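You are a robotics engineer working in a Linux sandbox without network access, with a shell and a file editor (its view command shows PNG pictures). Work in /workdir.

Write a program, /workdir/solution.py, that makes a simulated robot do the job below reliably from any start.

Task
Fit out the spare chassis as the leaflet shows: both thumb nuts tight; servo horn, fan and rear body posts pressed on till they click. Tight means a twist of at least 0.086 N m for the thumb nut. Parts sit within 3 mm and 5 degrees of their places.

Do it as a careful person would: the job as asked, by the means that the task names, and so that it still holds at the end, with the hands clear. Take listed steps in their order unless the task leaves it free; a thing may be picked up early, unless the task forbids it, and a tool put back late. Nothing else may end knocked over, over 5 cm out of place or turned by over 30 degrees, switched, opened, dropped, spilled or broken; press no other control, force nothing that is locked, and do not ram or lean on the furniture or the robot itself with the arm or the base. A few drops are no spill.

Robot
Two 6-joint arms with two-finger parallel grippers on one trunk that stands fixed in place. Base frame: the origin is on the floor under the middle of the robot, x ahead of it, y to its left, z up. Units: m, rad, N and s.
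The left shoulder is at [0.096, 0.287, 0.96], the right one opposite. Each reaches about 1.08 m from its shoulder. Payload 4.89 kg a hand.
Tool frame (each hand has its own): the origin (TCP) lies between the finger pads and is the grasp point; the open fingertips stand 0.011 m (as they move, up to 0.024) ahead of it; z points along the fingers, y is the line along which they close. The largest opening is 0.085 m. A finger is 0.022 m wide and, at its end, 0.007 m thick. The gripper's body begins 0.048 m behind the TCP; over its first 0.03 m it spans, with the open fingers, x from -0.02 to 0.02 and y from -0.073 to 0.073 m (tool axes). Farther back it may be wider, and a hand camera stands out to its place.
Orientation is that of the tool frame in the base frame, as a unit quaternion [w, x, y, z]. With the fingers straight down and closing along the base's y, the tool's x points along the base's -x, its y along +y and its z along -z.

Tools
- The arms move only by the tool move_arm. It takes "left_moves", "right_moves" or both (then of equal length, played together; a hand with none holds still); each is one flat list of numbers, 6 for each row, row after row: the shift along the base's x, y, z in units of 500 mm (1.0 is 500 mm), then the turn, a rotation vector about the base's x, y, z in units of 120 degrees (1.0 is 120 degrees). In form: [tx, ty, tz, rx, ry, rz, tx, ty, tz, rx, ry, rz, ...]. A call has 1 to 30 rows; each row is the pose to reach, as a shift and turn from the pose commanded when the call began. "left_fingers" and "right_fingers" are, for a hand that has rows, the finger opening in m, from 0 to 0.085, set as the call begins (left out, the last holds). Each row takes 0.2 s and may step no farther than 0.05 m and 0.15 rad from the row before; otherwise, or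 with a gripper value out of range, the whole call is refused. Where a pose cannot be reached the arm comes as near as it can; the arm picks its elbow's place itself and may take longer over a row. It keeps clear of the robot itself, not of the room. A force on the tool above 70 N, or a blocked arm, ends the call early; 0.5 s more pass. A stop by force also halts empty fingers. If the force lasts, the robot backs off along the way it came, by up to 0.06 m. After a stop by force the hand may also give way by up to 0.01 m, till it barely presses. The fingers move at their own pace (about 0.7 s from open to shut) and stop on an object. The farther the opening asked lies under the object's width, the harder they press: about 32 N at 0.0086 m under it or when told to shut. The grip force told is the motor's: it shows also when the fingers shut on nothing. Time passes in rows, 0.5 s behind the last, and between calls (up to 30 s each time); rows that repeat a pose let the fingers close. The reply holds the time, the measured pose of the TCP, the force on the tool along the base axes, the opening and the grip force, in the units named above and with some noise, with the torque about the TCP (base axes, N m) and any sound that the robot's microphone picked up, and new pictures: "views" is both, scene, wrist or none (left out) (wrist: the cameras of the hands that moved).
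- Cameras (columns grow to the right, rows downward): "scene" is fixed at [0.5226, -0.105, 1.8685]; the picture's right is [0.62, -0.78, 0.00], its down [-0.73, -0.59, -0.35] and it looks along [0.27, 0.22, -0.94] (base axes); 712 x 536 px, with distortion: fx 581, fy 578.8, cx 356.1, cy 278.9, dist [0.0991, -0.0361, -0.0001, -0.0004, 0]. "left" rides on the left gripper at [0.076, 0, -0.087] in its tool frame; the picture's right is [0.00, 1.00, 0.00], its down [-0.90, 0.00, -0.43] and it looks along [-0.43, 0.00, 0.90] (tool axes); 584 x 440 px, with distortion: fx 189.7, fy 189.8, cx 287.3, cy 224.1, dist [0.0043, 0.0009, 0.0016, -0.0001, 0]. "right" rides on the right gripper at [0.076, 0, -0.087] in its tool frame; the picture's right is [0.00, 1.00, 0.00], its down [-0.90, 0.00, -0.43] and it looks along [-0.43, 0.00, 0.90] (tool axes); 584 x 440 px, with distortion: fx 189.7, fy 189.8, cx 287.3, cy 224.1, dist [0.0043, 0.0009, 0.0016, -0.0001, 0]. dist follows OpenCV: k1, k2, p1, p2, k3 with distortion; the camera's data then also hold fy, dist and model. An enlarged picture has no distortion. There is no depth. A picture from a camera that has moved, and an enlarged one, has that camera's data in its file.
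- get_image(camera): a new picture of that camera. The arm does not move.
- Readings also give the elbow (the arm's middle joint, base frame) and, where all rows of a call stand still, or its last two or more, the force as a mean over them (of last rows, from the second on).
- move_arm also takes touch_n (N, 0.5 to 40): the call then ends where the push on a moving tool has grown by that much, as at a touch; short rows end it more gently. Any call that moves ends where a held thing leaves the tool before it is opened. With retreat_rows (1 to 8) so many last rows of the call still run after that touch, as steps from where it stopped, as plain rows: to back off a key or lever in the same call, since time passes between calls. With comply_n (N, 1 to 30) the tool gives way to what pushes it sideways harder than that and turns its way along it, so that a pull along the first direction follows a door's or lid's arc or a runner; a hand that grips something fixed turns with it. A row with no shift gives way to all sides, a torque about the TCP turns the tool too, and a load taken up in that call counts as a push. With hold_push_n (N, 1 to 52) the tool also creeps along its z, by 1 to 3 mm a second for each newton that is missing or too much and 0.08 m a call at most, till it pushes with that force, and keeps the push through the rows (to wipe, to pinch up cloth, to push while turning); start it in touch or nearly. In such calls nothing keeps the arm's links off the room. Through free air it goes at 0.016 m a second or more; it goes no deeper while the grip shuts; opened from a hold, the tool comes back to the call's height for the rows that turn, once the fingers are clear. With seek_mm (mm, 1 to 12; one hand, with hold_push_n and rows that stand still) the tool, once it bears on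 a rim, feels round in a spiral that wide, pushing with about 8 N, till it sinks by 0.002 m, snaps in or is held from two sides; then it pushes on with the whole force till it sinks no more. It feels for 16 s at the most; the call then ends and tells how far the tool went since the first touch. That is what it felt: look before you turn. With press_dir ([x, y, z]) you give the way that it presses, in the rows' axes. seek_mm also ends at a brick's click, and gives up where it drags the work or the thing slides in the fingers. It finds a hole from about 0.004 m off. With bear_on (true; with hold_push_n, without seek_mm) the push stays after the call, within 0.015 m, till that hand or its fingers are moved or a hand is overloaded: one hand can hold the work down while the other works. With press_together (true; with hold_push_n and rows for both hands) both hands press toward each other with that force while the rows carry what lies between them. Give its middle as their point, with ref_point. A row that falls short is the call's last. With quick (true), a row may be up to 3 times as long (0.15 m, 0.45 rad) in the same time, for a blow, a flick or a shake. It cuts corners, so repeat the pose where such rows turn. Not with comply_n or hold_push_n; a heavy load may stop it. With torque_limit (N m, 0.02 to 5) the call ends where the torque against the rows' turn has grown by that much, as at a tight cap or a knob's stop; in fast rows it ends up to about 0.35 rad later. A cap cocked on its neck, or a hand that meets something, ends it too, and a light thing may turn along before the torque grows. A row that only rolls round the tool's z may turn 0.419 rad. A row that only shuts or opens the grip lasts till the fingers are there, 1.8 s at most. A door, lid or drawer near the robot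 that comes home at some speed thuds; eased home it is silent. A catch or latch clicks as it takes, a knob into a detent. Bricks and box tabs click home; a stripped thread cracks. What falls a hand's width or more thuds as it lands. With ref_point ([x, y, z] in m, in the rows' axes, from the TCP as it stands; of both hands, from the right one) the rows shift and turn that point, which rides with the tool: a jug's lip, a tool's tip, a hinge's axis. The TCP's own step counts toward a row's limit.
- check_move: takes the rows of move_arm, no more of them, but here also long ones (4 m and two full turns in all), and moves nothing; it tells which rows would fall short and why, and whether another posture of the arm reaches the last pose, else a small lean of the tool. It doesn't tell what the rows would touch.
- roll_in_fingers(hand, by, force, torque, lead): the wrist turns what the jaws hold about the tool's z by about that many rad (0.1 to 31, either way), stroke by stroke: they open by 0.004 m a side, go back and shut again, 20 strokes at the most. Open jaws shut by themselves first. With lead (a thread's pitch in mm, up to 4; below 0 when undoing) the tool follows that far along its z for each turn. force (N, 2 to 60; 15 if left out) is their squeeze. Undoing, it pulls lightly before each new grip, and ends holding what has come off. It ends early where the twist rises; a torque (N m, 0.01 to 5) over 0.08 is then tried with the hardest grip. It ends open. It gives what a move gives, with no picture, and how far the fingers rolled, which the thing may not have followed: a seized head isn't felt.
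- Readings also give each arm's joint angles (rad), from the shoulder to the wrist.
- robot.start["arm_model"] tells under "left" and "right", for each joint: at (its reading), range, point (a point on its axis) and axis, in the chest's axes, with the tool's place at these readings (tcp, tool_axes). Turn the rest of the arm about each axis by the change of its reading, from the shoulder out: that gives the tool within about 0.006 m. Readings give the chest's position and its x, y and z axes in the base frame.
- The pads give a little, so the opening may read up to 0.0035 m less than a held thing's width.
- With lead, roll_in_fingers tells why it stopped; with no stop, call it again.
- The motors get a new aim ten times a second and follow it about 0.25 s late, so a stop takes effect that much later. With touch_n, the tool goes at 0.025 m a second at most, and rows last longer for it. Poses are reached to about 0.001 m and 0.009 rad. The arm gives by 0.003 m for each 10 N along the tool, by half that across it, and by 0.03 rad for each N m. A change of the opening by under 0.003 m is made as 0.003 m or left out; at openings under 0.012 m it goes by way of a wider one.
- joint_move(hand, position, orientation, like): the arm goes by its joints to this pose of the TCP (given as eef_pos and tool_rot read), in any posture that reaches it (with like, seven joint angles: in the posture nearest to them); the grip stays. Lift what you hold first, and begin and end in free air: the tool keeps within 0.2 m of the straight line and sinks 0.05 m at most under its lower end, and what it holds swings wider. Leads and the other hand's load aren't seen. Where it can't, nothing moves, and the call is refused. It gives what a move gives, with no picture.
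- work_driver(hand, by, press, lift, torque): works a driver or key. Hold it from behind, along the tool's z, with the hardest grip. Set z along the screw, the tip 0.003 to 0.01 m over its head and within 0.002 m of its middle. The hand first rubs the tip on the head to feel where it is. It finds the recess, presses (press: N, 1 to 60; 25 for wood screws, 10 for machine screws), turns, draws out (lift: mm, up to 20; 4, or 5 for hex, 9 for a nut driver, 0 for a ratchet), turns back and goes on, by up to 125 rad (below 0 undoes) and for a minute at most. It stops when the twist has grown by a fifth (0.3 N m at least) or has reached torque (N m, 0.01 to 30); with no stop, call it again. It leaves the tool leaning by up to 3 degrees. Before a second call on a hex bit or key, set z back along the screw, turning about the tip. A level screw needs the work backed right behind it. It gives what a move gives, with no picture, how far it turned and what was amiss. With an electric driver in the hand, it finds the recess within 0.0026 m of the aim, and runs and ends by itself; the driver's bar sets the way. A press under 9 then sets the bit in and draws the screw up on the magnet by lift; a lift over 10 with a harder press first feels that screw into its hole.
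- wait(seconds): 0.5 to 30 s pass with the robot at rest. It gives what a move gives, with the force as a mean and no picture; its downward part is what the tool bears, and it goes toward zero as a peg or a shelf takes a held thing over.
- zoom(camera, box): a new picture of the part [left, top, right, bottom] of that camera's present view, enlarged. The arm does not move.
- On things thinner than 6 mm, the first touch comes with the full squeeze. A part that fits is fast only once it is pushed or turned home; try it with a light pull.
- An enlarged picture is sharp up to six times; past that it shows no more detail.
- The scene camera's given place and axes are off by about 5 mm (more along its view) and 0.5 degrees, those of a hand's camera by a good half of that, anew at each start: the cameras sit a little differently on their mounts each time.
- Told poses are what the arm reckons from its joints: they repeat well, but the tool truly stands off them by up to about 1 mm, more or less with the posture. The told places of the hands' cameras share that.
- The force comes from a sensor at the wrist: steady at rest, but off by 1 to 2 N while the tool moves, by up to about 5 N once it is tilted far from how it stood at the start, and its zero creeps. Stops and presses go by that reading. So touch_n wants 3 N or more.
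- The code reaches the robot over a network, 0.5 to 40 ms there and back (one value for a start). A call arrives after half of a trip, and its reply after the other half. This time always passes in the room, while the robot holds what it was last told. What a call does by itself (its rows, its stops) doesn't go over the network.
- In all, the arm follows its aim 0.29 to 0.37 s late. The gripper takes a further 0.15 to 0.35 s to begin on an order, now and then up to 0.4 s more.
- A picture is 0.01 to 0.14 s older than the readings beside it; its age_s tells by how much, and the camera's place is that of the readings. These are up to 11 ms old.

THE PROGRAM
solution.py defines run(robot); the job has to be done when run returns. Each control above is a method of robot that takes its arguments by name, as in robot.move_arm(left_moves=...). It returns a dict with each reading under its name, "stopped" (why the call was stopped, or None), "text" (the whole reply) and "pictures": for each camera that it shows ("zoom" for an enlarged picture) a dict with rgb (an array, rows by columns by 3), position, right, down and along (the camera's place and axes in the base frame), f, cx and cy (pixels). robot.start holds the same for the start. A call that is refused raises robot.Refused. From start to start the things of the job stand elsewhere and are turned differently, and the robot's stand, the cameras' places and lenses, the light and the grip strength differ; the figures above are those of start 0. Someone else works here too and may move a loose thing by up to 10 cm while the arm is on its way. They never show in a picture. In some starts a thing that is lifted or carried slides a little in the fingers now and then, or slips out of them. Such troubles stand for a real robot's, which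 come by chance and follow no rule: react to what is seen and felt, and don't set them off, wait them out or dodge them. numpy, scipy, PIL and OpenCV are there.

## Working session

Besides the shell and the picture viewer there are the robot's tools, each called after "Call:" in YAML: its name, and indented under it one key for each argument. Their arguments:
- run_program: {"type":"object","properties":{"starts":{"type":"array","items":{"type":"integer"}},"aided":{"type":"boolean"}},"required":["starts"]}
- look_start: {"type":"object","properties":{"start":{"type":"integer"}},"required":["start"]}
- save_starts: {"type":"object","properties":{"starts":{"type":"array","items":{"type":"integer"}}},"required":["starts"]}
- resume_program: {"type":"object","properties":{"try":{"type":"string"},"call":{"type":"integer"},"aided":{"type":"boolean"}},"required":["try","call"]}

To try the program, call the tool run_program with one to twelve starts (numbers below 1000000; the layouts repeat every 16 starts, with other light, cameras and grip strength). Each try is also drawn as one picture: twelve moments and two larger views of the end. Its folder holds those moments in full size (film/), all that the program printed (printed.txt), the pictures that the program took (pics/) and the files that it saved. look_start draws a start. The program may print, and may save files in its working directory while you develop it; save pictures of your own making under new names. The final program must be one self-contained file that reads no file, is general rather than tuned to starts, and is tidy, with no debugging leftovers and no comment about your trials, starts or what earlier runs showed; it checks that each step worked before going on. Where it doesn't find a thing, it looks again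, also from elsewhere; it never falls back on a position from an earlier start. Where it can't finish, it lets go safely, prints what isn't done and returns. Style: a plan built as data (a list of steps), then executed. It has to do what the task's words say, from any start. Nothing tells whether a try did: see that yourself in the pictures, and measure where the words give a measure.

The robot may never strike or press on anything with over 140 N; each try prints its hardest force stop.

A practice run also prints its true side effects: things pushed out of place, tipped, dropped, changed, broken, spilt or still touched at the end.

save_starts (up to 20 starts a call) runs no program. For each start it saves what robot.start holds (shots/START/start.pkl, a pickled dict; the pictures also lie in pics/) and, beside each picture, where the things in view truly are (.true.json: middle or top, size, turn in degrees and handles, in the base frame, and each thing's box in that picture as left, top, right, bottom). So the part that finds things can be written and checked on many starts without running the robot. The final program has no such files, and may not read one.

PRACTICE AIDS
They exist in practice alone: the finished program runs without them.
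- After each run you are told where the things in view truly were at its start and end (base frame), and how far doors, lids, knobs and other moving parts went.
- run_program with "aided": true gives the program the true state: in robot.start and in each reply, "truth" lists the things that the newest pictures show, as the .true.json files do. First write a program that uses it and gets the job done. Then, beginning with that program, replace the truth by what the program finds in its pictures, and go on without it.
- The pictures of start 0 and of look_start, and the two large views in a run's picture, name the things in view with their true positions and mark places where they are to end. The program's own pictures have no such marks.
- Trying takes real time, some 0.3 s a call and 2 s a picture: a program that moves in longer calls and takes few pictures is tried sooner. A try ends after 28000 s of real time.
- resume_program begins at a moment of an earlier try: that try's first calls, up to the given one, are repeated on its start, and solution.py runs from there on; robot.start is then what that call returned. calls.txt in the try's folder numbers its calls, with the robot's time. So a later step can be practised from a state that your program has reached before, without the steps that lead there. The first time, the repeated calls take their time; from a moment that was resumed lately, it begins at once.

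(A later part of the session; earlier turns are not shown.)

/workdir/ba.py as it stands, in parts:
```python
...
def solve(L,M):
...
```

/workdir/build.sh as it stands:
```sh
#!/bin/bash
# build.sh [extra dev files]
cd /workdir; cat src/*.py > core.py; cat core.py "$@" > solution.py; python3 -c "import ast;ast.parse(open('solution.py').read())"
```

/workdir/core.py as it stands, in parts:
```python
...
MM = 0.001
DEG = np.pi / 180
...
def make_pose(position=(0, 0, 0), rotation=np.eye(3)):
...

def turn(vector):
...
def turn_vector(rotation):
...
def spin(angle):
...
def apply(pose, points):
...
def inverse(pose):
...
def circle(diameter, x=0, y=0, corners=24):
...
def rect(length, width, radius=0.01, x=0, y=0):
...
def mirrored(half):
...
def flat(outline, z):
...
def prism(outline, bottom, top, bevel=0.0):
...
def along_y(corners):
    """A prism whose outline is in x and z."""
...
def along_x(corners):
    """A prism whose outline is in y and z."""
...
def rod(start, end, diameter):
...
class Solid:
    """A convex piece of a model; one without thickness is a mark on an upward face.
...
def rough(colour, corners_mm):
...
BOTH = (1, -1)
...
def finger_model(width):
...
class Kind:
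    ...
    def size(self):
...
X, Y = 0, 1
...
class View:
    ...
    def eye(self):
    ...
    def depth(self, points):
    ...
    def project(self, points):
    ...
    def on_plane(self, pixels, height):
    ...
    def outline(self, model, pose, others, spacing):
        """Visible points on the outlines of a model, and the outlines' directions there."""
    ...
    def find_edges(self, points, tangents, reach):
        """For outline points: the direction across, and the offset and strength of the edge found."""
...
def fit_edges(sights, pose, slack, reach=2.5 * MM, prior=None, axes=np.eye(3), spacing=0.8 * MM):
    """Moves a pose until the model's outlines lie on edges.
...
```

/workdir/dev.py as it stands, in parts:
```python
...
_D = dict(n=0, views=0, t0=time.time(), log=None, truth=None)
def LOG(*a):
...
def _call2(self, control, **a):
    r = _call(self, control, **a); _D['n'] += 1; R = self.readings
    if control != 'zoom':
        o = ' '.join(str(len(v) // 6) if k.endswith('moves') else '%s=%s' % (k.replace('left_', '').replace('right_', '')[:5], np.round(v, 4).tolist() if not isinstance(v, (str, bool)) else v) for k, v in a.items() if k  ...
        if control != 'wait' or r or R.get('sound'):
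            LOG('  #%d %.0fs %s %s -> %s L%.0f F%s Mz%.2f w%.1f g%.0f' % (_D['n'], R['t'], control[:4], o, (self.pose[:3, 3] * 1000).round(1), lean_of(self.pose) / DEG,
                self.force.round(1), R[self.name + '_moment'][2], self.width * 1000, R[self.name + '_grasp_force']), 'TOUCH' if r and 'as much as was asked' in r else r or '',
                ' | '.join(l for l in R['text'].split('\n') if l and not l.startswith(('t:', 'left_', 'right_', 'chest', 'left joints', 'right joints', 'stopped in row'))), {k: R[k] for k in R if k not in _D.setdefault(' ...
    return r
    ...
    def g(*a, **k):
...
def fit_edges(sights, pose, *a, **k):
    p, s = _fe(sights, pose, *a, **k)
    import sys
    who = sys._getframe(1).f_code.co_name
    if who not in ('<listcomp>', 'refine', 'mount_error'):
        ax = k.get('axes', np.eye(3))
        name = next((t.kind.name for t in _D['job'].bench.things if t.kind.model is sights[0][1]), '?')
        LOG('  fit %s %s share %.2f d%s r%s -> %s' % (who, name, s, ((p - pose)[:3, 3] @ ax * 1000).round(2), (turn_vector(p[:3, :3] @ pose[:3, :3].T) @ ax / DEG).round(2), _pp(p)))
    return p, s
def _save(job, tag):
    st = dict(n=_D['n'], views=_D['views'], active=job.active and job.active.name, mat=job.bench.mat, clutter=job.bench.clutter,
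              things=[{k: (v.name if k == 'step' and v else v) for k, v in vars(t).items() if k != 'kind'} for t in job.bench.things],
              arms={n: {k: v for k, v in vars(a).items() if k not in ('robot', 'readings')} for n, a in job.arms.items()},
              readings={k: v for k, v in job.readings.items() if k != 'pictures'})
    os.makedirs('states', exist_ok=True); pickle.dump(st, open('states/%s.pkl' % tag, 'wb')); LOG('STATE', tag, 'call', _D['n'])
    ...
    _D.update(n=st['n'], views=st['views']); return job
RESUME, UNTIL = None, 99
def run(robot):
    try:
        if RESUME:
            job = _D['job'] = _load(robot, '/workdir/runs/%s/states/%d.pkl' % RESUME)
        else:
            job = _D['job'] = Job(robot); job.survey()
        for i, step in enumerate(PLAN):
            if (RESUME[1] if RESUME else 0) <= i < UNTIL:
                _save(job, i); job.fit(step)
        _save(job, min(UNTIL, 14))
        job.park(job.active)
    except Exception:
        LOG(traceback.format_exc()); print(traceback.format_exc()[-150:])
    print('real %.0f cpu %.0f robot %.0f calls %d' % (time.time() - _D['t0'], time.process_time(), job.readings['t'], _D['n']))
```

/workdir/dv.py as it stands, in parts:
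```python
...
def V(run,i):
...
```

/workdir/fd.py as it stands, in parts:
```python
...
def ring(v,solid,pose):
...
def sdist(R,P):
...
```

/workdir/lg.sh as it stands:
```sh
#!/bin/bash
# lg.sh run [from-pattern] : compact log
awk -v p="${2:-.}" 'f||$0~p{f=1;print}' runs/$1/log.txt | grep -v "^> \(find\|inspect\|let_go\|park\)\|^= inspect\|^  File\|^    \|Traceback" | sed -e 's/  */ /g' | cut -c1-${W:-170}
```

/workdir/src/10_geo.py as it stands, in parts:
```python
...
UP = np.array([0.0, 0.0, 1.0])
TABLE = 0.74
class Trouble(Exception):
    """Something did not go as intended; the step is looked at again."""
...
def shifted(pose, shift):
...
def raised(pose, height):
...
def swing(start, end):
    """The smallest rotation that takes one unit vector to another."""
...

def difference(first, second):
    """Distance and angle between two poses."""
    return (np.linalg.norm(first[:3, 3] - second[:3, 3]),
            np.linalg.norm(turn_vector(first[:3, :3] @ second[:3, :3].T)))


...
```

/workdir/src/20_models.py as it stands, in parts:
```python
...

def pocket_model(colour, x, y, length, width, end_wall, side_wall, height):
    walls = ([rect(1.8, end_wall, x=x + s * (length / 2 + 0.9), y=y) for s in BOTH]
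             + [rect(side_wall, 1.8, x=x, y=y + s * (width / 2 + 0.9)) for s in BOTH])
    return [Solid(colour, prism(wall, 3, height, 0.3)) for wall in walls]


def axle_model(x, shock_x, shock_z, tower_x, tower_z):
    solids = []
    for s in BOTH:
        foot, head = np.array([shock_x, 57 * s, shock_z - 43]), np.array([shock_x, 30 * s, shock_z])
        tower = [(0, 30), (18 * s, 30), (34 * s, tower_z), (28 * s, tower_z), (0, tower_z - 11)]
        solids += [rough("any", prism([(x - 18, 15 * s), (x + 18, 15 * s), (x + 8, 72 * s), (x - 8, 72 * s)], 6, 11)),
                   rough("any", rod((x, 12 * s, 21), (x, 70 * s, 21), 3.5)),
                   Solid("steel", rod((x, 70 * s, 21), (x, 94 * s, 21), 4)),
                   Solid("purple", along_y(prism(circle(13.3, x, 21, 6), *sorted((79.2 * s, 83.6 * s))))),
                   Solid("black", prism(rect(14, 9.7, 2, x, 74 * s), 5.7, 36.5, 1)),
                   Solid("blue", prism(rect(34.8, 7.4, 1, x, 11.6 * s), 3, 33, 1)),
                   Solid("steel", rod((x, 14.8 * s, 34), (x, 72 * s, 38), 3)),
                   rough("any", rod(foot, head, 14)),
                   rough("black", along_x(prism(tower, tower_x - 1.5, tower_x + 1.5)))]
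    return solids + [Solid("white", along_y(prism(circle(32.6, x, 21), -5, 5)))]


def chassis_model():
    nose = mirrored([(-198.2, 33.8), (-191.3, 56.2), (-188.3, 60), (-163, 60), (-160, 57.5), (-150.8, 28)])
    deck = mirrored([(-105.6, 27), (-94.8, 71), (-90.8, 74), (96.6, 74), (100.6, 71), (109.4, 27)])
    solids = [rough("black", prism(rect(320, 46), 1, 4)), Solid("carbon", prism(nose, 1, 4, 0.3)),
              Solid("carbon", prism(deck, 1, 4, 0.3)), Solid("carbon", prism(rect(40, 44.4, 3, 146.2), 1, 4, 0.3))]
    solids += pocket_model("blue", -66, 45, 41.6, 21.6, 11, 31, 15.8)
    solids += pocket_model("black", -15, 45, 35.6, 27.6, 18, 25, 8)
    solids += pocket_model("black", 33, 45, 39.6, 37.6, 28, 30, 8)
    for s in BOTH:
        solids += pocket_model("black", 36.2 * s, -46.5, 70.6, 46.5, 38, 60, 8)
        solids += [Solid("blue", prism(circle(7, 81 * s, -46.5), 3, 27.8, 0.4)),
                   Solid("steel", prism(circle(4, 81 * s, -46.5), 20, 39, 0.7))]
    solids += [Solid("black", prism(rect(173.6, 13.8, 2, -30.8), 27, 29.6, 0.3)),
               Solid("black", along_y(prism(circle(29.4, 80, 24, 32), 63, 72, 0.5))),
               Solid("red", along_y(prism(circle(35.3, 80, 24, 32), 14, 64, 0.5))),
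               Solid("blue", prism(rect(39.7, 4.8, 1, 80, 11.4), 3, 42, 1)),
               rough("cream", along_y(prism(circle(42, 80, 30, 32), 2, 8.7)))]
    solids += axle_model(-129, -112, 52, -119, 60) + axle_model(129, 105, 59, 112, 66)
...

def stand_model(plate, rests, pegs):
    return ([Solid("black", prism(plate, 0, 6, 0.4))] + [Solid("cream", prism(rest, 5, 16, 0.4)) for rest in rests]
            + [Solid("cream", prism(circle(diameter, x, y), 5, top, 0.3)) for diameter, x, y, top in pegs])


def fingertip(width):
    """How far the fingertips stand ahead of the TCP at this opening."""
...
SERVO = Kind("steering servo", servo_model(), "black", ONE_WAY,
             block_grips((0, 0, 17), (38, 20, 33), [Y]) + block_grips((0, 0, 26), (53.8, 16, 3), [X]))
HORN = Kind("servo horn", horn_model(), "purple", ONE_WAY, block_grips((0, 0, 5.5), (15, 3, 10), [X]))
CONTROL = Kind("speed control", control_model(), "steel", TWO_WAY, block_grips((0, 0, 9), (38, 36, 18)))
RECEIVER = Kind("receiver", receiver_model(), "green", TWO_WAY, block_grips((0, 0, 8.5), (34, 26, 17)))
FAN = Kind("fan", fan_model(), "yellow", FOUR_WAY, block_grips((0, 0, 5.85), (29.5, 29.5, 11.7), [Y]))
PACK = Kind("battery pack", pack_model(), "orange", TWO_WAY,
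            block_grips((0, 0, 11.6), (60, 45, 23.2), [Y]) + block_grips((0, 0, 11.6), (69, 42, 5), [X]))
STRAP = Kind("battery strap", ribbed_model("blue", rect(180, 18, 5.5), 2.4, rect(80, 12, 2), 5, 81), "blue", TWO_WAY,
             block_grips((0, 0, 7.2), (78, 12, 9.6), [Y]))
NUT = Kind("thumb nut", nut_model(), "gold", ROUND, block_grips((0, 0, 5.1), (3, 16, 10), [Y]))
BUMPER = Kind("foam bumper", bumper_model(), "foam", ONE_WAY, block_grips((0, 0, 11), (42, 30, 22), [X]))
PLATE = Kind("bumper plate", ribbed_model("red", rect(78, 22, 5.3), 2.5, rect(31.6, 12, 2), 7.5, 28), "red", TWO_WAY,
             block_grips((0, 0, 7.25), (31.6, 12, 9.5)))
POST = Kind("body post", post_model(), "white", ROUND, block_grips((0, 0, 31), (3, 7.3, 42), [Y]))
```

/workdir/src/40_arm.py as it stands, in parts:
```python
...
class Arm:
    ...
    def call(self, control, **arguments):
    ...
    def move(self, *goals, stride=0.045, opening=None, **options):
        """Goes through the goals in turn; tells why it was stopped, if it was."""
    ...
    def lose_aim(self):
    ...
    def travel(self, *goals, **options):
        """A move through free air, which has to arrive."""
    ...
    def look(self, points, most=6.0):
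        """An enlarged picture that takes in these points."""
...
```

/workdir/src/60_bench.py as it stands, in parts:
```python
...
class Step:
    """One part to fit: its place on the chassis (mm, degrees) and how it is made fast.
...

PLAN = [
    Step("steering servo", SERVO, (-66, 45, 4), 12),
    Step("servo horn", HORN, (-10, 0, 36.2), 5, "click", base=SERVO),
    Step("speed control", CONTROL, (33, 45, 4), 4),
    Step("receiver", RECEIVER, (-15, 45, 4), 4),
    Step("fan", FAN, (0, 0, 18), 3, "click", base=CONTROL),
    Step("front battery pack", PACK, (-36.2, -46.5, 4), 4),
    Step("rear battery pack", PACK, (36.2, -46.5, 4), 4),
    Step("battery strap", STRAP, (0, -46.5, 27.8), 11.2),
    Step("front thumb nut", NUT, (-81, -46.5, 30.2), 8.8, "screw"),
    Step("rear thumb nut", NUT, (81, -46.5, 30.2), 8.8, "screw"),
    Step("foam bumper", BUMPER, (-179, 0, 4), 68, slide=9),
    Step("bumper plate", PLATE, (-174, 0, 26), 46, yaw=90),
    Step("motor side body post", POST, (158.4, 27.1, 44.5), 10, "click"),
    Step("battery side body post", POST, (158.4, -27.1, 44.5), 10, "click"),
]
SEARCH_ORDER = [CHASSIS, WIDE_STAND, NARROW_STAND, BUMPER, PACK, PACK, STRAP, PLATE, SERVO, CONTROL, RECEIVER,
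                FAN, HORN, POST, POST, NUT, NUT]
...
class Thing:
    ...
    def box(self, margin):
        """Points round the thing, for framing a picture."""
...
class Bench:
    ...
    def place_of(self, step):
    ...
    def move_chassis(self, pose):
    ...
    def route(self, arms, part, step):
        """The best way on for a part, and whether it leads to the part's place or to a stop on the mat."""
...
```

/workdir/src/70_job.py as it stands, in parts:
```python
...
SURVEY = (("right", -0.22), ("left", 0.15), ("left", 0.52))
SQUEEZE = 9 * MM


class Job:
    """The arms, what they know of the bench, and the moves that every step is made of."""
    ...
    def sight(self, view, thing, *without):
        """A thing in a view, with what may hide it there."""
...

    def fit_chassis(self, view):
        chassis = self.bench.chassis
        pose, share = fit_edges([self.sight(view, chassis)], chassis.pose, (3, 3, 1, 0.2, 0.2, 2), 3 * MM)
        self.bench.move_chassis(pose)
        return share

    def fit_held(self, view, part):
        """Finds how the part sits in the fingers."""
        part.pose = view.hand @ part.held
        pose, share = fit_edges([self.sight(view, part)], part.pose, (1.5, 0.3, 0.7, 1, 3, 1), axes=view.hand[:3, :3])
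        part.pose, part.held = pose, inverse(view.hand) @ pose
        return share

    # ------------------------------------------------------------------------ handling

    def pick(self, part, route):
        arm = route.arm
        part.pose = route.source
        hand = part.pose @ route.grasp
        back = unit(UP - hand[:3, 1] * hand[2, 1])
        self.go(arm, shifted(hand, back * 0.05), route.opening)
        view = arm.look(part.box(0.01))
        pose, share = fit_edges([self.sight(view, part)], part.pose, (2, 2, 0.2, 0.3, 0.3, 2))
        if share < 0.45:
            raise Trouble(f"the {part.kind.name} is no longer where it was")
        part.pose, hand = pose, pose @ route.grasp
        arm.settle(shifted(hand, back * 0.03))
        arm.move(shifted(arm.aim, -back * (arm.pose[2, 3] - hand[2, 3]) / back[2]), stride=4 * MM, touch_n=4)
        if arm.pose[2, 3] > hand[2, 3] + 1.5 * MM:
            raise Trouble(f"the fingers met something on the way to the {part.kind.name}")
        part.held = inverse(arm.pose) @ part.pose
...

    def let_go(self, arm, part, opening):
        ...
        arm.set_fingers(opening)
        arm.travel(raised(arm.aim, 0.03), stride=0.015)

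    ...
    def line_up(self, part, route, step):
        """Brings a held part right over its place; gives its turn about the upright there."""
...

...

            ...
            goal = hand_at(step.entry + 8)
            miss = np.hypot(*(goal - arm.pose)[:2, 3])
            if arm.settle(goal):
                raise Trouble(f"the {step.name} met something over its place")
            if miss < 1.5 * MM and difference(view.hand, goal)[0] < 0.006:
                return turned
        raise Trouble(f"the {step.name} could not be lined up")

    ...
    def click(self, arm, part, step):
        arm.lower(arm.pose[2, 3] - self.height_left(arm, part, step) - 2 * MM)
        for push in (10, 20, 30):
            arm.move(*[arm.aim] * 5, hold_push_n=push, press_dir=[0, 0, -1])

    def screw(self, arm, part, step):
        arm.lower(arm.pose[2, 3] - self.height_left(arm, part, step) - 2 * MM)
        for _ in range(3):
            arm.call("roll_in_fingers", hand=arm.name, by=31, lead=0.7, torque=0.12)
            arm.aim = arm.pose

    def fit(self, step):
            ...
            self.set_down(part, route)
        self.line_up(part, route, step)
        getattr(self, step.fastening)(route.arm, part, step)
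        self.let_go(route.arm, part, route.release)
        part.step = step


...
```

View /workdir/v/a.png

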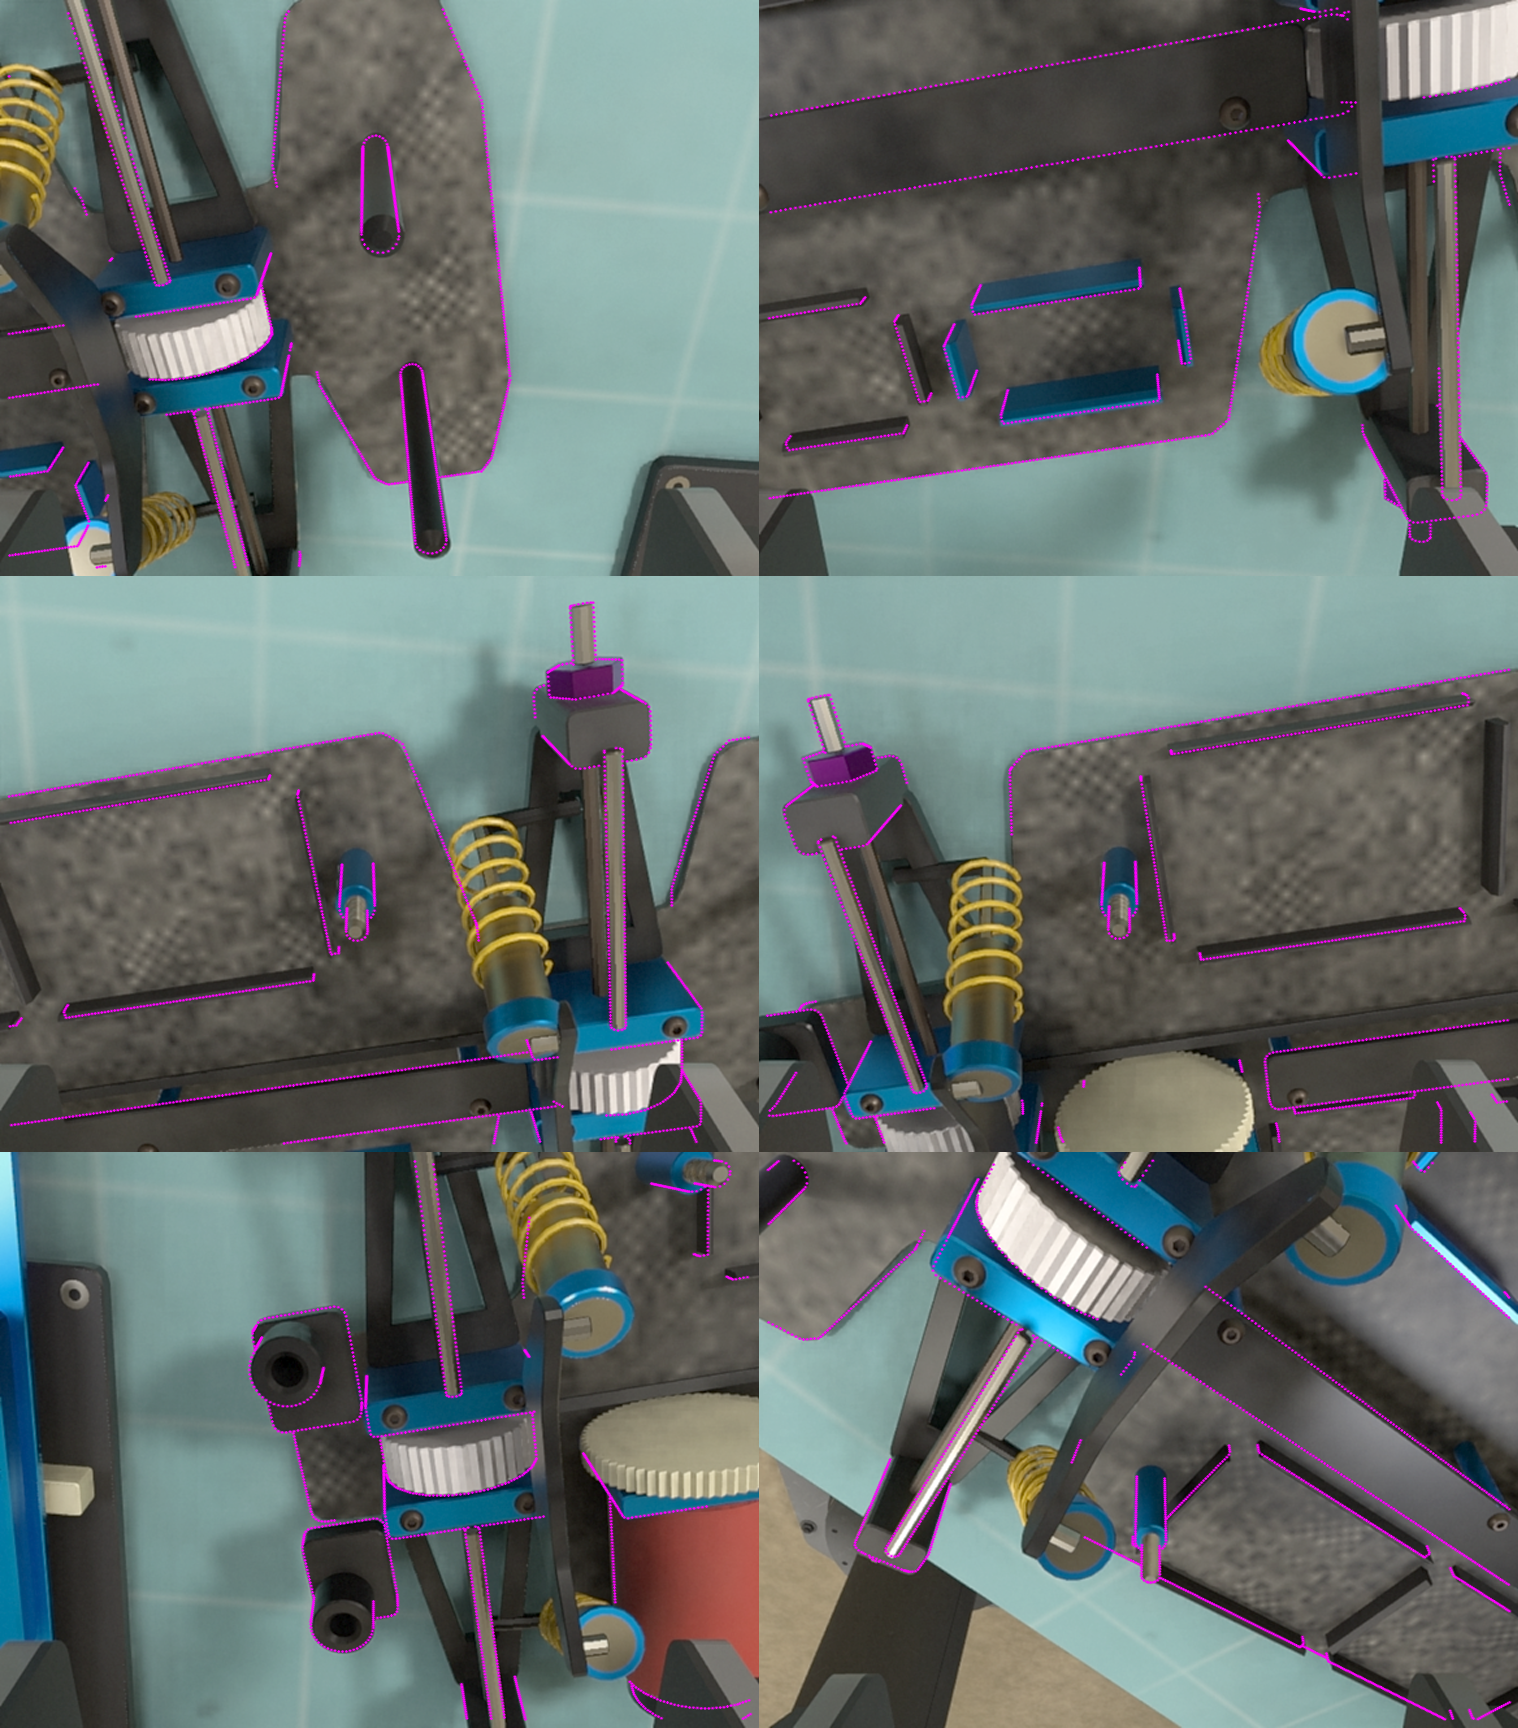

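```bash
cd /workdir && cat > f2.py <<'E'
from fd import *
from types import SimpleNamespace as NS
th=dict(n0x=-198.2,n0y=33.8,n1x=-191.3,n1y=56.2,n2x=-188.3,ny=60,n3x=-163,n4x=-160,n4y=57.5,n5x=-150.8,d0=-105.6,d1=-94.8,d2=-90.8,dy=74,d3=96.6,d4=100.6,d5=109.4,tail=166.2,taily=22.2,
 sx=-66,sy=45,sl=41.6,sw=21.6,se=11,ss=31,sh=14.8,wall=1.8,rx=-15,ry=45,rl=35.6,rw=27.6,re=18,rs=25,rh=7,ex=33,ey=45,el=39.6,ew=37.6,ee=28,es=30,
 px=36.2,py=-46.5,pl=70.6,pw=46.5,pe=38,ps=60,stx=81,sty=-46.5,std=7,sth=26.8,sd=4,st=38,
 t0=-108,t1=56,tw=13.8,tz=28.6,mx=80,mz=23,md=35.3,m0=14,m1=64,md2=29.4,m2=72,ml=39.7,mh=41,my=11.4,
 ax=129,az=20,ay=94,hd=13.3,h0=79.2,h1=83.6,ul=14,uw=9.7,uy=74,u0=4.7,u1=35.5,bl=34.8,bw=7.4,by=11.6,bh=32,l0=33,l1=37,ld=3,pd=32.6,pw2=5,
 kl=17.7,kw=21.6,kx=156.1,ky=22.9,k0=25.8,k1=32.2,od=12.9,ox=158.4,oy=27.1,oh=43.5,oi=6.5,nd=5.5,nx=-174,npy=28,nh=72,nb=1.5)
def make(**t):
    p=NS(**t)
    def pocket(colour,x,y,length,width,end_wall,side_wall,height):
        walls=([rect(p.wall,end_wall,x=x+s*(length+p.wall)/2,y=y) for s in BOTH]+[rect(side_wall,p.wall,x=x,y=y+s*(width+p.wall)/2) for s in BOTH])
        return [Solid(colour,prism(wall,2,height,0.3)) for wall in walls]
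    def axle(x,shock_x,shock_z,tower_x,tower_z):
        S=[]
        for s in BOTH:
            foot,head=np.array([shock_x,57*s,shock_z-43]),np.array([shock_x,30*s,shock_z])
            tower=[(0,29),(18*s,29),(34*s,tower_z),(28*s,tower_z),(0,tower_z-11)]
            S+=[rough("any",prism([(x-18,15*s),(x+18,15*s),(x+8,72*s),(x-8,72*s)],5,10)),rough("any",rod((x,12*s,20),(x,70*s,20),3.5)),
             Solid("steel",rod((x,70*s,p.az),(x,p.ay*s,p.az),4)),Solid("purple",along_y(prism(circle(p.hd,x,p.az,6),*sorted((p.h0*s,p.h1*s))))),
             Solid("black",prism(rect(p.ul,p.uw,2,x,p.uy*s),p.u0,p.u1,1)),Solid("blue",prism(rect(p.bl,p.bw,1,x,p.by*s),2,p.bh,1)),
             Solid("steel",rod((x,14.8*s,p.l0),(x,72*s,p.l1),p.ld)),rough("any",rod(foot,head,15)),rough("black",along_x(prism(tower,tower_x-1.5,tower_x+1.5)))]
        return S+[Solid("white",along_y(prism(circle(p.pd,x,p.az),-p.pw2,p.pw2)))]
    nose=mirrored([(p.n0x,p.n0y),(p.n1x,p.n1y),(p.n2x,p.ny),(p.n3x,p.ny),(p.n4x,p.n4y),(p.n5x,28)])
    deck=mirrored([(p.d0,27),(p.d1,p.dy-3),(p.d2,p.dy),(p.d3,p.dy),(p.d4,p.dy-3),(p.d5,27)])
    S=[rough("black",prism(rect(320,46),0,3)),Solid("carbon",prism(nose,0,3,.3)),Solid("carbon",prism(deck,0,3,.3)),Solid("carbon",prism(rect(40,2*p.taily,3,p.tail-20),0,3,.3))]
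    S+=pocket("blue",p.sx,p.sy,p.sl,p.sw,p.se,p.ss,p.sh)+pocket("black",p.rx,p.ry,p.rl,p.rw,p.re,p.rs,p.rh)+pocket("black",p.ex,p.ey,p.el,p.ew,p.ee,p.es,p.rh)
    for s in BOTH:
        S+=pocket("black",p.px*s,p.py,p.pl,p.pw,p.pe,p.ps,p.rh)+[Solid("blue",prism(circle(p.std,p.stx*s,p.sty),2,p.sth,.4)),Solid("steel",prism(circle(p.sd,p.stx*s,p.sty),20,p.st,.7))]
    S+=[Solid("black",prism(rect(p.t1-p.t0,p.tw,2,(p.t0+p.t1)/2),p.tz-2.4,p.tz,.3)),Solid("black",along_y(prism(circle(p.md2,p.mx,p.mz,32),p.m1-1,p.m2,.5))),
      Solid("red",along_y(prism(circle(p.md,p.mx,p.mz,32),p.m0,p.m1,.5))),Solid("blue",prism(rect(p.ml,4.8,1,p.mx,p.my),2,p.mh,1)),rough("cream",along_y(prism(circle(42,80,29,32),2,8.7)))]
    S+=axle(-p.ax,-112,51,-119,59)+axle(p.ax,105,58,112,65)
    for s in BOTH:
        S+=[Solid("black",prism(rect(p.kl,p.kw,2,p.kx,p.ky*s),p.k0,p.k1,.5)),Solid("black",prism(circle(p.od,p.ox,p.oy*s),28,p.oh,.4)),Solid('black',flat(circle(p.oi,p.ox,p.oy*s),p.oh)),
            Solid("black",prism(circle(p.nd,p.nx,p.npy*s),2,p.nh,p.nb))]
    return S
if __name__=='__main__':
  r='017_start0';W=[V(r,i) for i in range(2,44)];C=make_pose((.7155,.190,.740),spin(-75.9*DEG));keys=list(th);th0=dict(th)
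  P=[fit_edges([(v,make(**th),[(finger_model(v.width),v.hand)])],C,(2,2,.5,.1,.1,1),2.5*MM)[0] for v in W]
  for reach in(1.5,1.2,.9,.7,.6,.6):
    M=make(**th);obs=[];ex=[i for i,S in enumerate(M) if S.exact]
    for gi,v in enumerate(W):
        pts,tg=v.outline(M,P[gi],[(finger_model(v.width),v.hand)],.0008);X=apply(P[gi],pts);n,o,s=v.find_edges(X,tg@P[gi][:3,:3].T,reach*MM)
        q0=v.project(X);q=v.project(X+n*o[:,None]);own=np.array(ex)[np.argmin([abs(sdist(ring(v,M[i],P[gi]),q0)) for i in ex],0)]
        for i in ex:
            m=(own==i)&(s>.05)
            if m.any(): obs.append((gi,v,i,q[m],np.clip(s[m]/.12,0,1)*v.depth(X[m])/v.focal/MM))
    G=np.concatenate([np.full(len(o[3]),o[0]) for o in obs])
    def res(M,Q,base=None,M0=None):
        return [base[k] if base and np.array_equal(M[i].corners,M0[i].corners) else sdist(ring(v,M[i],Q[g]),q)*w for k,(g,v,i,q,w) in enumerate(obs)]
    b=res(M,P);r0=np.concatenate(b);J=np.zeros((len(r0),len(keys)+6*len(W)))
    for j,k in enumerate(keys): J[:,j]=(np.concatenate(res(make(**{**th,k:th[k]+.05}),P,b,M))-r0)/.05
    def mv(p,a,v): c=v.on_plane(v.size[None]/2,.76)[0];return make_pose(c+a[:3]*MM,turn(a[3:]*DEG))@make_pose(-c)@p
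    for j in range(6): J[np.arange(len(r0)),len(keys)+6*G+j]=(np.concatenate(res(M,[mv(p,np.eye(6)[j]*.02,v) for p,v in zip(P,W)]))-r0)/.02
    cen=[apply(inverse(C),v.on_plane(v.size[None]/2,.76)[0]) for v in W]
    D=np.array([np.r_[(apply(p,c)-apply(C,c))/MM,turn_vector(p[:3,:3]@C[:3,:3].T)/DEG] for p,c in zip(P,cen)]);D[:,[0,1,5]]-=D[:,[0,1,5]].mean(0)
    pw=np.r_[np.full(len(keys),1/2.**2),np.tile(1/np.array([.5,.5,.3,.1,.1,.1])**2,len(W))];x0=np.r_[[th[k]-th0[k] for k in keys],D.ravel()];x=np.zeros(len(pw))
    for _ in range(6):
        w=1/(1+((r0+J@x)/(.25*reach))**2)/.5**2;x=np.linalg.solve(J.T@(J*w[:,None])+np.diag(pw),-J.T@(w*r0)-pw*x0)
    th={k:th[k]+d for k,d in zip(keys,x)};P=[mv(p,a,v) for p,a,v in zip(P,x[len(keys):].reshape(-1,6),W)];print(np.median(abs(r0)),D.mean(0).round(2),D.std(0).round(2))
  print(' '.join('%s=%.2f'%kv for kv in th.items()));pickle.dump((th,P),open('chfit2.pkl','wb'))
E
time python3 f2.py
```

```text
0.17578378179063917 [-0.   -0.    0.12 -0.02  0.01 -0.  ] [0.43 0.51 0.31 0.06 0.05 0.08]
0.13515816077023635 [ 0.   -0.    0.14 -0.03 -0.01 -0.  ] [0.41 0.54 0.24 0.08 0.1  0.08]
0.12796216197037813 [ 0.    0.    0.14 -0.03 -0.   -0.  ] [0.42 0.55 0.23 0.08 0.09 0.07]
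0.11853640681426805 [ 0.    0.    0.15 -0.02 -0.    0.  ] [0.42 0.53 0.23 0.08 0.08 0.07]
0.10795948550080561 [ 0.   -0.    0.15 -0.02 -0.   -0.  ] [0.41 0.5  0.23 0.07 0.07 0.06]
0.10507685633802445 [-0.    0.    0.15 -0.02 -0.    0.  ] [0.41 0.48 0.22 0.06 0.06 0.06]
n0x=-198.08 n0y=33.88 n1x=-191.04 n1y=56.89 n2x=-187.53 ny=59.96 n3x=-163.50 n4x=-160.26 n4y=58.14 n5x=-150.62 d0=-105.41 d1=-94.73 d2=-91.12 dy=73.99 d3=96.92 d4=100.71 d5=109.47 tail=166.08 taily=21.57 sx=-66.11 sy=45.05 sl=41.81 sw=22.12 se=11.70 ss=31.68 sh=15.06 wall=1.62 rx=-14.95 ry=45.02 rl=35.71 rw=27.57 re=17.92 rs=26.17 rh=6.76 ex=32.28 ey=44.87 el=39.62 ew=37.39 ee=27.62 es=31.29 px=36.32 py=-46.68 pl=69.85 pw=46.51 pe=36.99 ps=60.30 stx=81.09 sty=-46.50 std=7.40 sth=25.96 sd=3.95 st=37.85 t0=-108.35 t1=56.06 tw=13.85 tz=28.63 mx=80.11 mz=22.14 md=36.09 m0=14.16 m1=63.96 md2=30.92 m2=72.03 ml=39.63 mh=40.69 my=11.52 ax=129.18 az=20.02 ay=93.77 hd=13.30 h0=79.16 h1=83.86 ul=13.91 uw=9.97 uy=74.07 u0=4.53 u1=35.57 bl=35.19 bw=6.92 by=11.53 bh=31.77 l0=33.11 l1=37.08 ld=3.10 pd=32.30 pw2=4.99 kl=17.77 kw=21.63 kx=156.19 ky=23.01 k0=26.09 k1=32.25 od=12.90 ox=158.20 oy=27.02 oh=44.01 oi=5.25 nd=5.97 nx=-174.16 npy=28.02 nh=71.94 nb=1.59
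real	1m14.764s
user	1m24.409s
sys	0m2.404s
```

```bash
cd /workdir && python3 - <<'E'
p='src/20_models.py';s=open(p).read()
a=s.index('def pocket_model');b=s.index('def stand_model')
s=s[:a]+'''def pocket_model(colour, x, y, length, width, end_wall, side_wall, height):
    walls = ([rect(1.6, end_wall, x=x + s * (length / 2 + 0.8), y=y) for s in BOTH]
             + [rect(side_wall, 1.6, x=x, y=y + s * (width / 2 + 0.8)) for s in BOTH])
    return [Solid(colour, prism(wall, 2, height, 0.3)) for wall in walls]


def axle_model(x, shock_x, shock_z, tower_x, tower_z):
    solids = []
    for s in BOTH:
        foot, head = np.array([shock_x, 57 * s, shock_z - 43]), np.array([shock_x, 30 * s, shock_z])
        tower = [(0, 29), (18 * s, 29), (34 * s, tower_z), (28 * s, tower_z), (0, tower_z - 11)]
        solids += [rough("any", prism([(x - 18, 15 * s), (x + 18, 15 * s), (x + 8, 72 * s), (x - 8, 72 * s)], 5, 10)),
                   rough("any", rod((x, 12 * s, 20), (x, 70 * s, 20), 3.5)),
                   Solid("steel", rod((x, 70 * s, 20), (x, 93.8 * s, 20), 4)),
                   Solid("purple", along_y(prism(circle(13.3, x, 20, 6), *sorted((79.2 * s, 83.9 * s))))),
                   Solid("black", prism(rect(13.9, 10, 2, x, 74 * s), 4.5, 35.6, 1)),
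                   Solid("blue", prism(rect(35.2, 7, 1, x, 11.5 * s), 2, 31.8, 1)),
                   Solid("steel", rod((x, 14.8 * s, 33.1), (x, 72 * s, 37.1), 3.1)),
                   rough("any", rod(foot, head, 14)),
                   rough("black", along_x(prism(tower, tower_x - 1.5, tower_x + 1.5)))]
    return solids + [Solid("white", along_y(prism(circle(32.3, x, 20), -5, 5)))]


def chassis_model():
    nose = mirrored([(-198.1, 33.9), (-191, 56.9), (-187.5, 60), (-163.5, 60), (-160.3, 58.1), (-150.6, 28)])
    deck = mirrored([(-105.4, 27), (-94.7, 71), (-91.1, 74), (96.9, 74), (100.7, 71), (109.5, 27)])
    solids = [rough("black", prism(rect(320, 44), 0, 3)), Solid("carbon", prism(nose, 0, 3, 0.3)),
              Solid("carbon", prism(deck, 0, 3, 0.3)), Solid("carbon", prism(rect(40, 43.2, 3, 146.1), 0, 3, 0.3))]
    solids += pocket_model("blue", -66.1, 45, 41.8, 22.1, 11.7, 31.7, 15)
    solids += pocket_model("black", -15, 45, 35.7, 27.6, 17.9, 26.2, 6.8)
    solids += pocket_model("black", 32.2, 44.9, 39.6, 37.5, 27.6, 31.3, 6.8)
    for s in BOTH:
        solids += pocket_model("black", 36.3 * s, -46.6, 70, 46.5, 37, 60.3, 6.8)
        solids += [Solid("blue", prism(circle(7.4, 81.1 * s, -46.5), 2, 26, 0.4)),
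                   Solid("steel", prism(circle(4, 81.1 * s, -46.5), 20, 37.9, 0.7))]
    solids += [Solid("black", prism(rect(164.4, 13.9, 2, -26.1), 26.2, 28.6, 0.3)),
               Solid("black", along_y(prism(circle(30.9, 80.1, 22.1, 32), 63, 72, 0.5))),
               Solid("red", along_y(prism(circle(36.1, 80.1, 22.1, 32), 14.1, 64, 0.5))),
               Solid("blue", prism(rect(39.6, 4.8, 1, 80.1, 11.5), 2, 40.7, 1)),
               rough("cream", along_y(prism(circle(42, 80, 29, 32), 2, 8.7)))]
    solids += axle_model(-129.2, -112, 51, -119, 59) + axle_model(129.2, 105, 58, 112, 65)
    for s in BOTH:
        solids += [Solid("black", prism(rect(17.8, 21.6, 2, 156.2, 23 * s), 26.1, 32.2, 0.5)),
                   Solid("black", prism(circle(12.9, 158.2, 27 * s), 28, 44, 0.4)),
                   Solid("black", prism(circle(6, -174.1, 28 * s), 2, 72, 1.6))]
    return solids


'''+s[b:]
open(p,'w').write(s)
p='src/60_bench.py';s=open(p).read()
a=s.index('PLAN = [');b=s.index('SEARCH_ORDER')
s=s[:a]+'''PLAN = [
    Step("steering servo", SERVO, (-66.1, 45, 3), 12),
    Step("servo horn", HORN, (-10, 0, 36.5), 4.5, "click", base=SERVO),
    Step("speed control", CONTROL, (32.2, 45, 3), 4),
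    Step("receiver", RECEIVER, (-15, 45, 3), 4),
    Step("fan", FAN, (0, 0, 18), 3, "click", base=CONTROL),
    Step("front battery pack", PACK, (-36.2, -46.5, 3), 4),
    Step("rear battery pack", PACK, (36.2, -46.5, 3), 4),
    Step("battery strap", STRAP, (0, -46.5, 26), 12),
    Step("front thumb nut", NUT, (-81.1, -46.5, 28.5), 9.5, "screw"),
    Step("rear thumb nut", NUT, (81.1, -46.5, 28.5), 9.5, "screw"),
    Step("foam bumper", BUMPER, (-179.1, 0, 3), 69, slide=9),
    Step("bumper plate", PLATE, (-174.1, 0, 25), 47, yaw=90),
    Step("motor side body post", POST, (158.2, 27, 44), 10, "click"),
    Step("battery side body post", POST, (158.2, -27, 44), 10, "click"),
]
'''+s[b:]
open(p,'w').write(s)
p='src/70_job.py';s=open(p).read()
a=s.index('    def fit_chassis');b=s.index('    # ------------------------------------------------------------------------ handling')
s=s[:a]+'''    def fit_chassis(self, view):
        chassis = self.bench.chassis
        pose, share = fit_edges([self.sight(view, chassis)], chassis.pose, (3, 3, 0.3, 0.05, 0.05, 0.5), 3 * MM,
                                levelled(chassis.pose, TABLE))
        self.bench.move_chassis(pose)
        return share

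    def fit_held(self, view, part):
        """Finds how the part sits in the fingers, where it may have slid or swung."""
        sights, axes = [self.sight(view, part)], view.hand[:3, :3]
        expected = view.hand @ part.held
        pose, share = fit_edges(sights, expected, (0.7, 0.2, 0.25, 0.2, 0.4, 0.3), 2 * MM, axes=axes)
        pinch = apply(view.hand, UP * (fingertip(view.width) - 5 * MM))
        for slide, swung in SLIPS:
            start = make_pose(pinch - UP * slide, turn(axes[:, 1] * swung)) @ shifted(expected, -pinch)
            other = fit_edges(sights, start, (2, 0.2, 3, 0.2, 5, 0.3), axes=axes)
            if other[1] - 0.08 > share:
                pose, share = other[0], other[1] - 0.08
        part.pose, part.held = pose, inverse(view.hand) @ pose
        return share

'''+s[b:]
s=s.replace("SQUEEZE = 9 * MM\n","SQUEEZE = 9 * MM\nSLIPS = [(slide * MM, swung * DEG) for slide in (0, 4) for swung in (0, 8, -8)]\n")
s=s.replace('''        arm.settle(shifted(hand, back * 0.03))
        arm.move(shifted(arm.aim, -back * (arm.pose[2, 3] - hand[2, 3]) / back[2]), stride=4 * MM, touch_n=4)
''','''        arm.travel(shifted(hand, back * 0.035))
        arm.move(hand, stride=5 * MM, touch_n=4)
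''')
s=s.replace('''            miss = np.hypot(*(goal - arm.pose)[:2, 3])
            if arm.settle(goal):
                raise Trouble(f"the {step.name} met something over its place")
            if miss < 1.5 * MM and difference(view.hand, goal)[0] < 0.006:
                return turned
''','''            arm.travel(goal)
            if difference(view.hand, goal)[0] < 0.006:
                return turned
''')
s=s.replace('''        self.line_up(part, route, step)
        getattr(self, step.fastening)(route.arm, part, step)
        self.let_go(route.arm, part, route.release)
        part.step = step
''','''        turned = self.line_up(part, route, step)
        getattr(self, step.fastening)(route.arm, part, step)
        self.let_go(route.arm, part, route.release)
        part.step, part.pose = step, self.bench.place_of(step) @ turned
        view = route.arm.look(part.box(0.015))
        fit_edges([self.sight(view, part)], part.pose, (1, 1, 1, 1, 1, 2))
''')
s=s.replace('''        for push in (10, 20, 30):
            arm.move(*[arm.aim] * 5, hold_push_n=push, press_dir=[0, 0, -1])
''','''        for push in (10, 16, 22, 30):
            arm.move(*[arm.aim] * 4, hold_push_n=push, press_dir=[0, 0, -1])
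            if "snap" in arm.readings["text"]:
                break
''')
s=s.replace('''        for _ in range(3):
            arm.call("roll_in_fingers", hand=arm.name, by=31, lead=0.7, torque=0.12)
            arm.aim = arm.pose
''','''        for by in (1.0, 3.0, 6.0, 31, 31):
            arm.call("roll_in_fingers", hand=arm.name, by=by, lead=0.7, torque=0.12)
            arm.lose_aim()
''')
s=s.replace('''        arm.travel(raised(arm.aim, 0.03), stride=0.015)''','''        arm.travel(raised(arm.aim, 0.035), stride=0.015)''')
open(p,'w').write(s)
p='src/10_geo.py';s=open(p).read()
s=s.replace('''def difference(''','''def levelled(pose, height):
    return make_pose((*pose[:2, 3], height), swing(pose[:3, 2], UP) @ pose[:3, :3])


def difference(''')
open(p,'w').write(s)
p='dev.py';s=open(p).read()
s=s.replace("if who not in ('<listcomp>', 'refine', 'mount_error'):","if who not in ('<listcomp>', 'refine', 'mount_error', 'fit_held'):")
s=s.replace("def _save(job","""_fh = Job.fit_held
def _fh2(self, view, part):
    h = part.held; s = _fh(self, view, part); g = part.held
    LOG('  held %s share %.2f d%s r%s' % (part.kind.name, s, ((g - h)[:3, 3] * 1000).round(2), (turn_vector(g[:3, :3] @ h[:3, :3].T) / DEG).round(2))); return s
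Job.fit_held = _fh2
_hl = Job.height_left
def _hl2(self, *a):
    r = _hl(self, *a); LOG('  left %.1f' % (r * 1000)); return r
Job.height_left = _hl2
def _save(job""")
s=s.replace("if (RESUME[1] if RESUME else 0) <= i < UNTIL:","if (RESUME[1] if RESUME else 0) <= i < UNTIL and i not in SKIP:").replace("RESUME, UNTIL = None, 99","RESUME, UNTIL, SKIP = None, 99, ()")
open(p,'w').write(s)
E
echo "SKIP=(0,1,2,3,4,5,6,9)" > o.py; ./build.sh dev.py o.py
```

```text
(no output)
```

Call:
run_program:
  starts: [0]
  aided: true

```text
start 0: the program ran to its end; ended at 99 s after 38 calls; force stops 0; side effects: none; picture: runs/018_start0/film.png
truly, at the start (base frame, m): spare chassis middle [0.712, 0.206, 0.776], turned -76.0 degrees; saddle pack middle [0.904, -0.254, 0.751], turned 92.0 degrees; saddle pack middle [0.834, -0.181, 0.751], turned 89.0 degrees; battery strap middle [0.767, -0.035, 0.762], turned -1.0 degrees; steering servo middle [0.819, 0.563, 0.76], turned -142.0 degrees; radio receiver middle [0.899, 0.199, 0.748], turned -107.0 degrees; speed control middle [0.984, 0.419, 0.75], turned 82.0 degrees; foam bumper middle [1.033, 0.528, 0.751], turned -138.0 degrees; bumper plate middle [0.711, 0.556, 0.746], turned -98.0 degrees; thumb nut middle [0.754, -0.07, 0.76], turned -90.0 degrees; body post middle [0.842, -0.07, 0.779], turned -90.0 degrees; thumb nut middle [0.798, -0.07, 0.76], turned -90.0 degrees; body post middle [0.886, -0.07, 0.779], turned -90.0 degrees; servo horn middle [0.745, 0.46, 0.761], turned -90.0 degrees; cooling fan middle [0.896, -0.137, 0.746], turned 62.0 degrees
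truly, at the end (base frame, m): spare chassis middle [0.712, 0.206, 0.776], turned -76.0 degrees; saddle pack middle [0.904, -0.254, 0.751], turned 92.0 degrees; saddle pack middle [0.834, -0.181, 0.751], turned 89.0 degrees; battery strap middle [0.76, 0.009, 0.746], turned -9.0 degrees; steering servo middle [0.819, 0.563, 0.76], turned -142.0 degrees; radio receiver middle [0.899, 0.199, 0.748], turned -107.0 degrees; speed control middle [0.984, 0.419, 0.75], turned 82.0 degrees; foam bumper middle [1.033, 0.528, 0.751], turned -138.0 degrees; bumper plate middle [0.711, 0.556, 0.746], turned -98.0 degrees; thumb nut middle [0.754, -0.07, 0.76], turned -90.0 degrees; body post middle [0.842, -0.07, 0.779], turned -90.0 degrees; thumb nut middle [0.798, -0.07, 0.76], turned -90.0 degrees; body post middle [0.886, -0.07, 0.779], turned -90.0 degrees; servo horn middle [0.745, 0.46, 0.761], turned -90.0 degrees; cooling fan middle [0.896, -0.137, 0.746], turned 62.0 degrees; leaflet middle [1.113, 0.166, 0.873], turned -88.0 degrees
n_path>.Trouble: the left arm did not arrive (stopped in row 7 (left hand): the held thing left the tool; the commanded pose is now the measured one)

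real 166 cpu 62 robot 98 calls 38
```

```bash
cd /workdir && W=230 ./lg.sh 018_start0 "STATE" | head -40
```

```text
STATE 7 call 24
> fit battery strap
 #25 66s move 14 finge=0.085 -> [775.6 8.2 861. ] L0 F[-0.4 0.5 0.2] Mz-0.02 w85.2 g0 {'left_mean force': [0.08, 0.33, 0.24], 'right_mean force': [0.26, 0.25, -0.08], "left joints allow a turn about the tool's z of": [2.793, -3.14
 view 7 zoom 2.4
 #28 69s move 3 finge=0.085 -> [772. -82.1 860.4] L0 F[ 0.1 -0.2 0.3] Mz-0.01 w85.2 g0 {'left_mean force': [-0.27, 0.47, 0.23], 'right_mean force': [0.13, -0.4, -0.08], "left joints allow a turn about the tool's z of": [2.793, -3.
 view 8 zoom 2.0
= locate battery strap [769.7 -34.5 755. ] T0.0 y-1.9 0.012 -> 0.741 [767. -34.9 757.1] T0.0 y-1.1 [13s]
= route battery strap battery strap -> left c0.7 lean 0/0 w12/24/20 True 
> pick battery strap left c0.7 lean 0/0 w12/24/20
 #31 89s move 6 finge=0.024 -> [767.1 -35.5 835.8] L0 F[0.2 0.1 0.3] Mz-0.02 w24.0 g0 {'left_mean force': [0.25, 0.25, 0.21], 'right_mean force': [-0.03, 0.14, -0.15], "left joints allow a turn about the tool's z of": [3.316, -2.6
 view 9 zoom 2.1
 fit pick battery strap share 0.68 d[ 0.2 0.1 -0.14] r[-0.04 0.12 -0.4 ] -> [767.2 -34.8 756.9] T0.1 y-1.5
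 #34 91s move 1 -> [767.2 -35.1 820.4] L0 F[0. 0.1 0.5] Mz-0.02 w24.0 g0 {'left_mean force': [0.16, 0.08, 0.21], 'right_mean force': [0.14, 0.3, 0.01], "left joints allow a turn about the tool's z of": [3.316, -2.618]}
 #35 93s move 7 touch=4 -> [767. -35.1 785.3] L0 F[-0.2 0.3 -0.1] Mz-0.02 w24.0 g0 {'left_mean force': [0.16, 0.08, 0.21], 'right_mean force': [0.14, 0.3, 0.01], "left joints allow a turn about the tool's z of": [3.316, -2.618]}
 #36 94s move 4 finge=0.003 -> [767.1 -34.9 785.5] L0 F[0.3 0. 0.3] Mz-0.01 w12.0 g24 {'left_mean force': [0.13, 0.12, 0.25], 'right_mean force': [0.11, 0.28, 0.03], "left joints allow a turn about the tool's z of": [3.316, -2.618
 #37 96s move 4 -> [767. -35.2 800.2] L0 F[ 0.2 0.1 -0.7] Mz-0.04 w12.0 g23 {'left_mean force': [0.13, 0.12, 0.25], 'right_mean force': [0.11, 0.28, 0.03], "left joints allow a turn about the tool's z of": [3.316, -2.618]}
> line_up battery strap left c0.7 lean 0/0 w12/24/20 battery strap
 #38 98s move 16 -> [739.7 24.1 864.8] L0 F[-0.1 0.2 0.2] Mz-0.01 w3.6 g0 stopped in row 7 (left hand): the held thing left the tool; the commanded pose is now the measured one {'left_mean force': [0.13, 0.12, 0.25], 'right_mean f
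! line_up the left arm did not arrive (stopped in row 7 (left hand): the held thing left the tool; the commanded pose is now the measured one)
! fit the left arm did not arrive (stopped in row 7 (left hand): the held thing left the tool; the commanded pose is now the measured one)
<run_path>.Trouble: the left arm did not arrive (stopped in row 7 (left hand): the held thing left the tool; the commanded pose is now the measured one)
```

```bash
cd /workdir && python3 - <<'E'
p='dev.py';s=open(p).read()
s=s.replace(", {k: R[k] for k in R if k not in _D.setdefault('keys', set(R)) and R[k] is not None and 'times' not in k} or '')",", {k: R[k] for k in R if 'heard' in k or 'sound' in k and R[k]} or '')")
open(p,'w').write(s)
E
cat > o.py <<'E'
SKIP=(0,1,2,3,4,5,6,9)
E
./build.sh dev.py o.py
```

```text
(no output)
```

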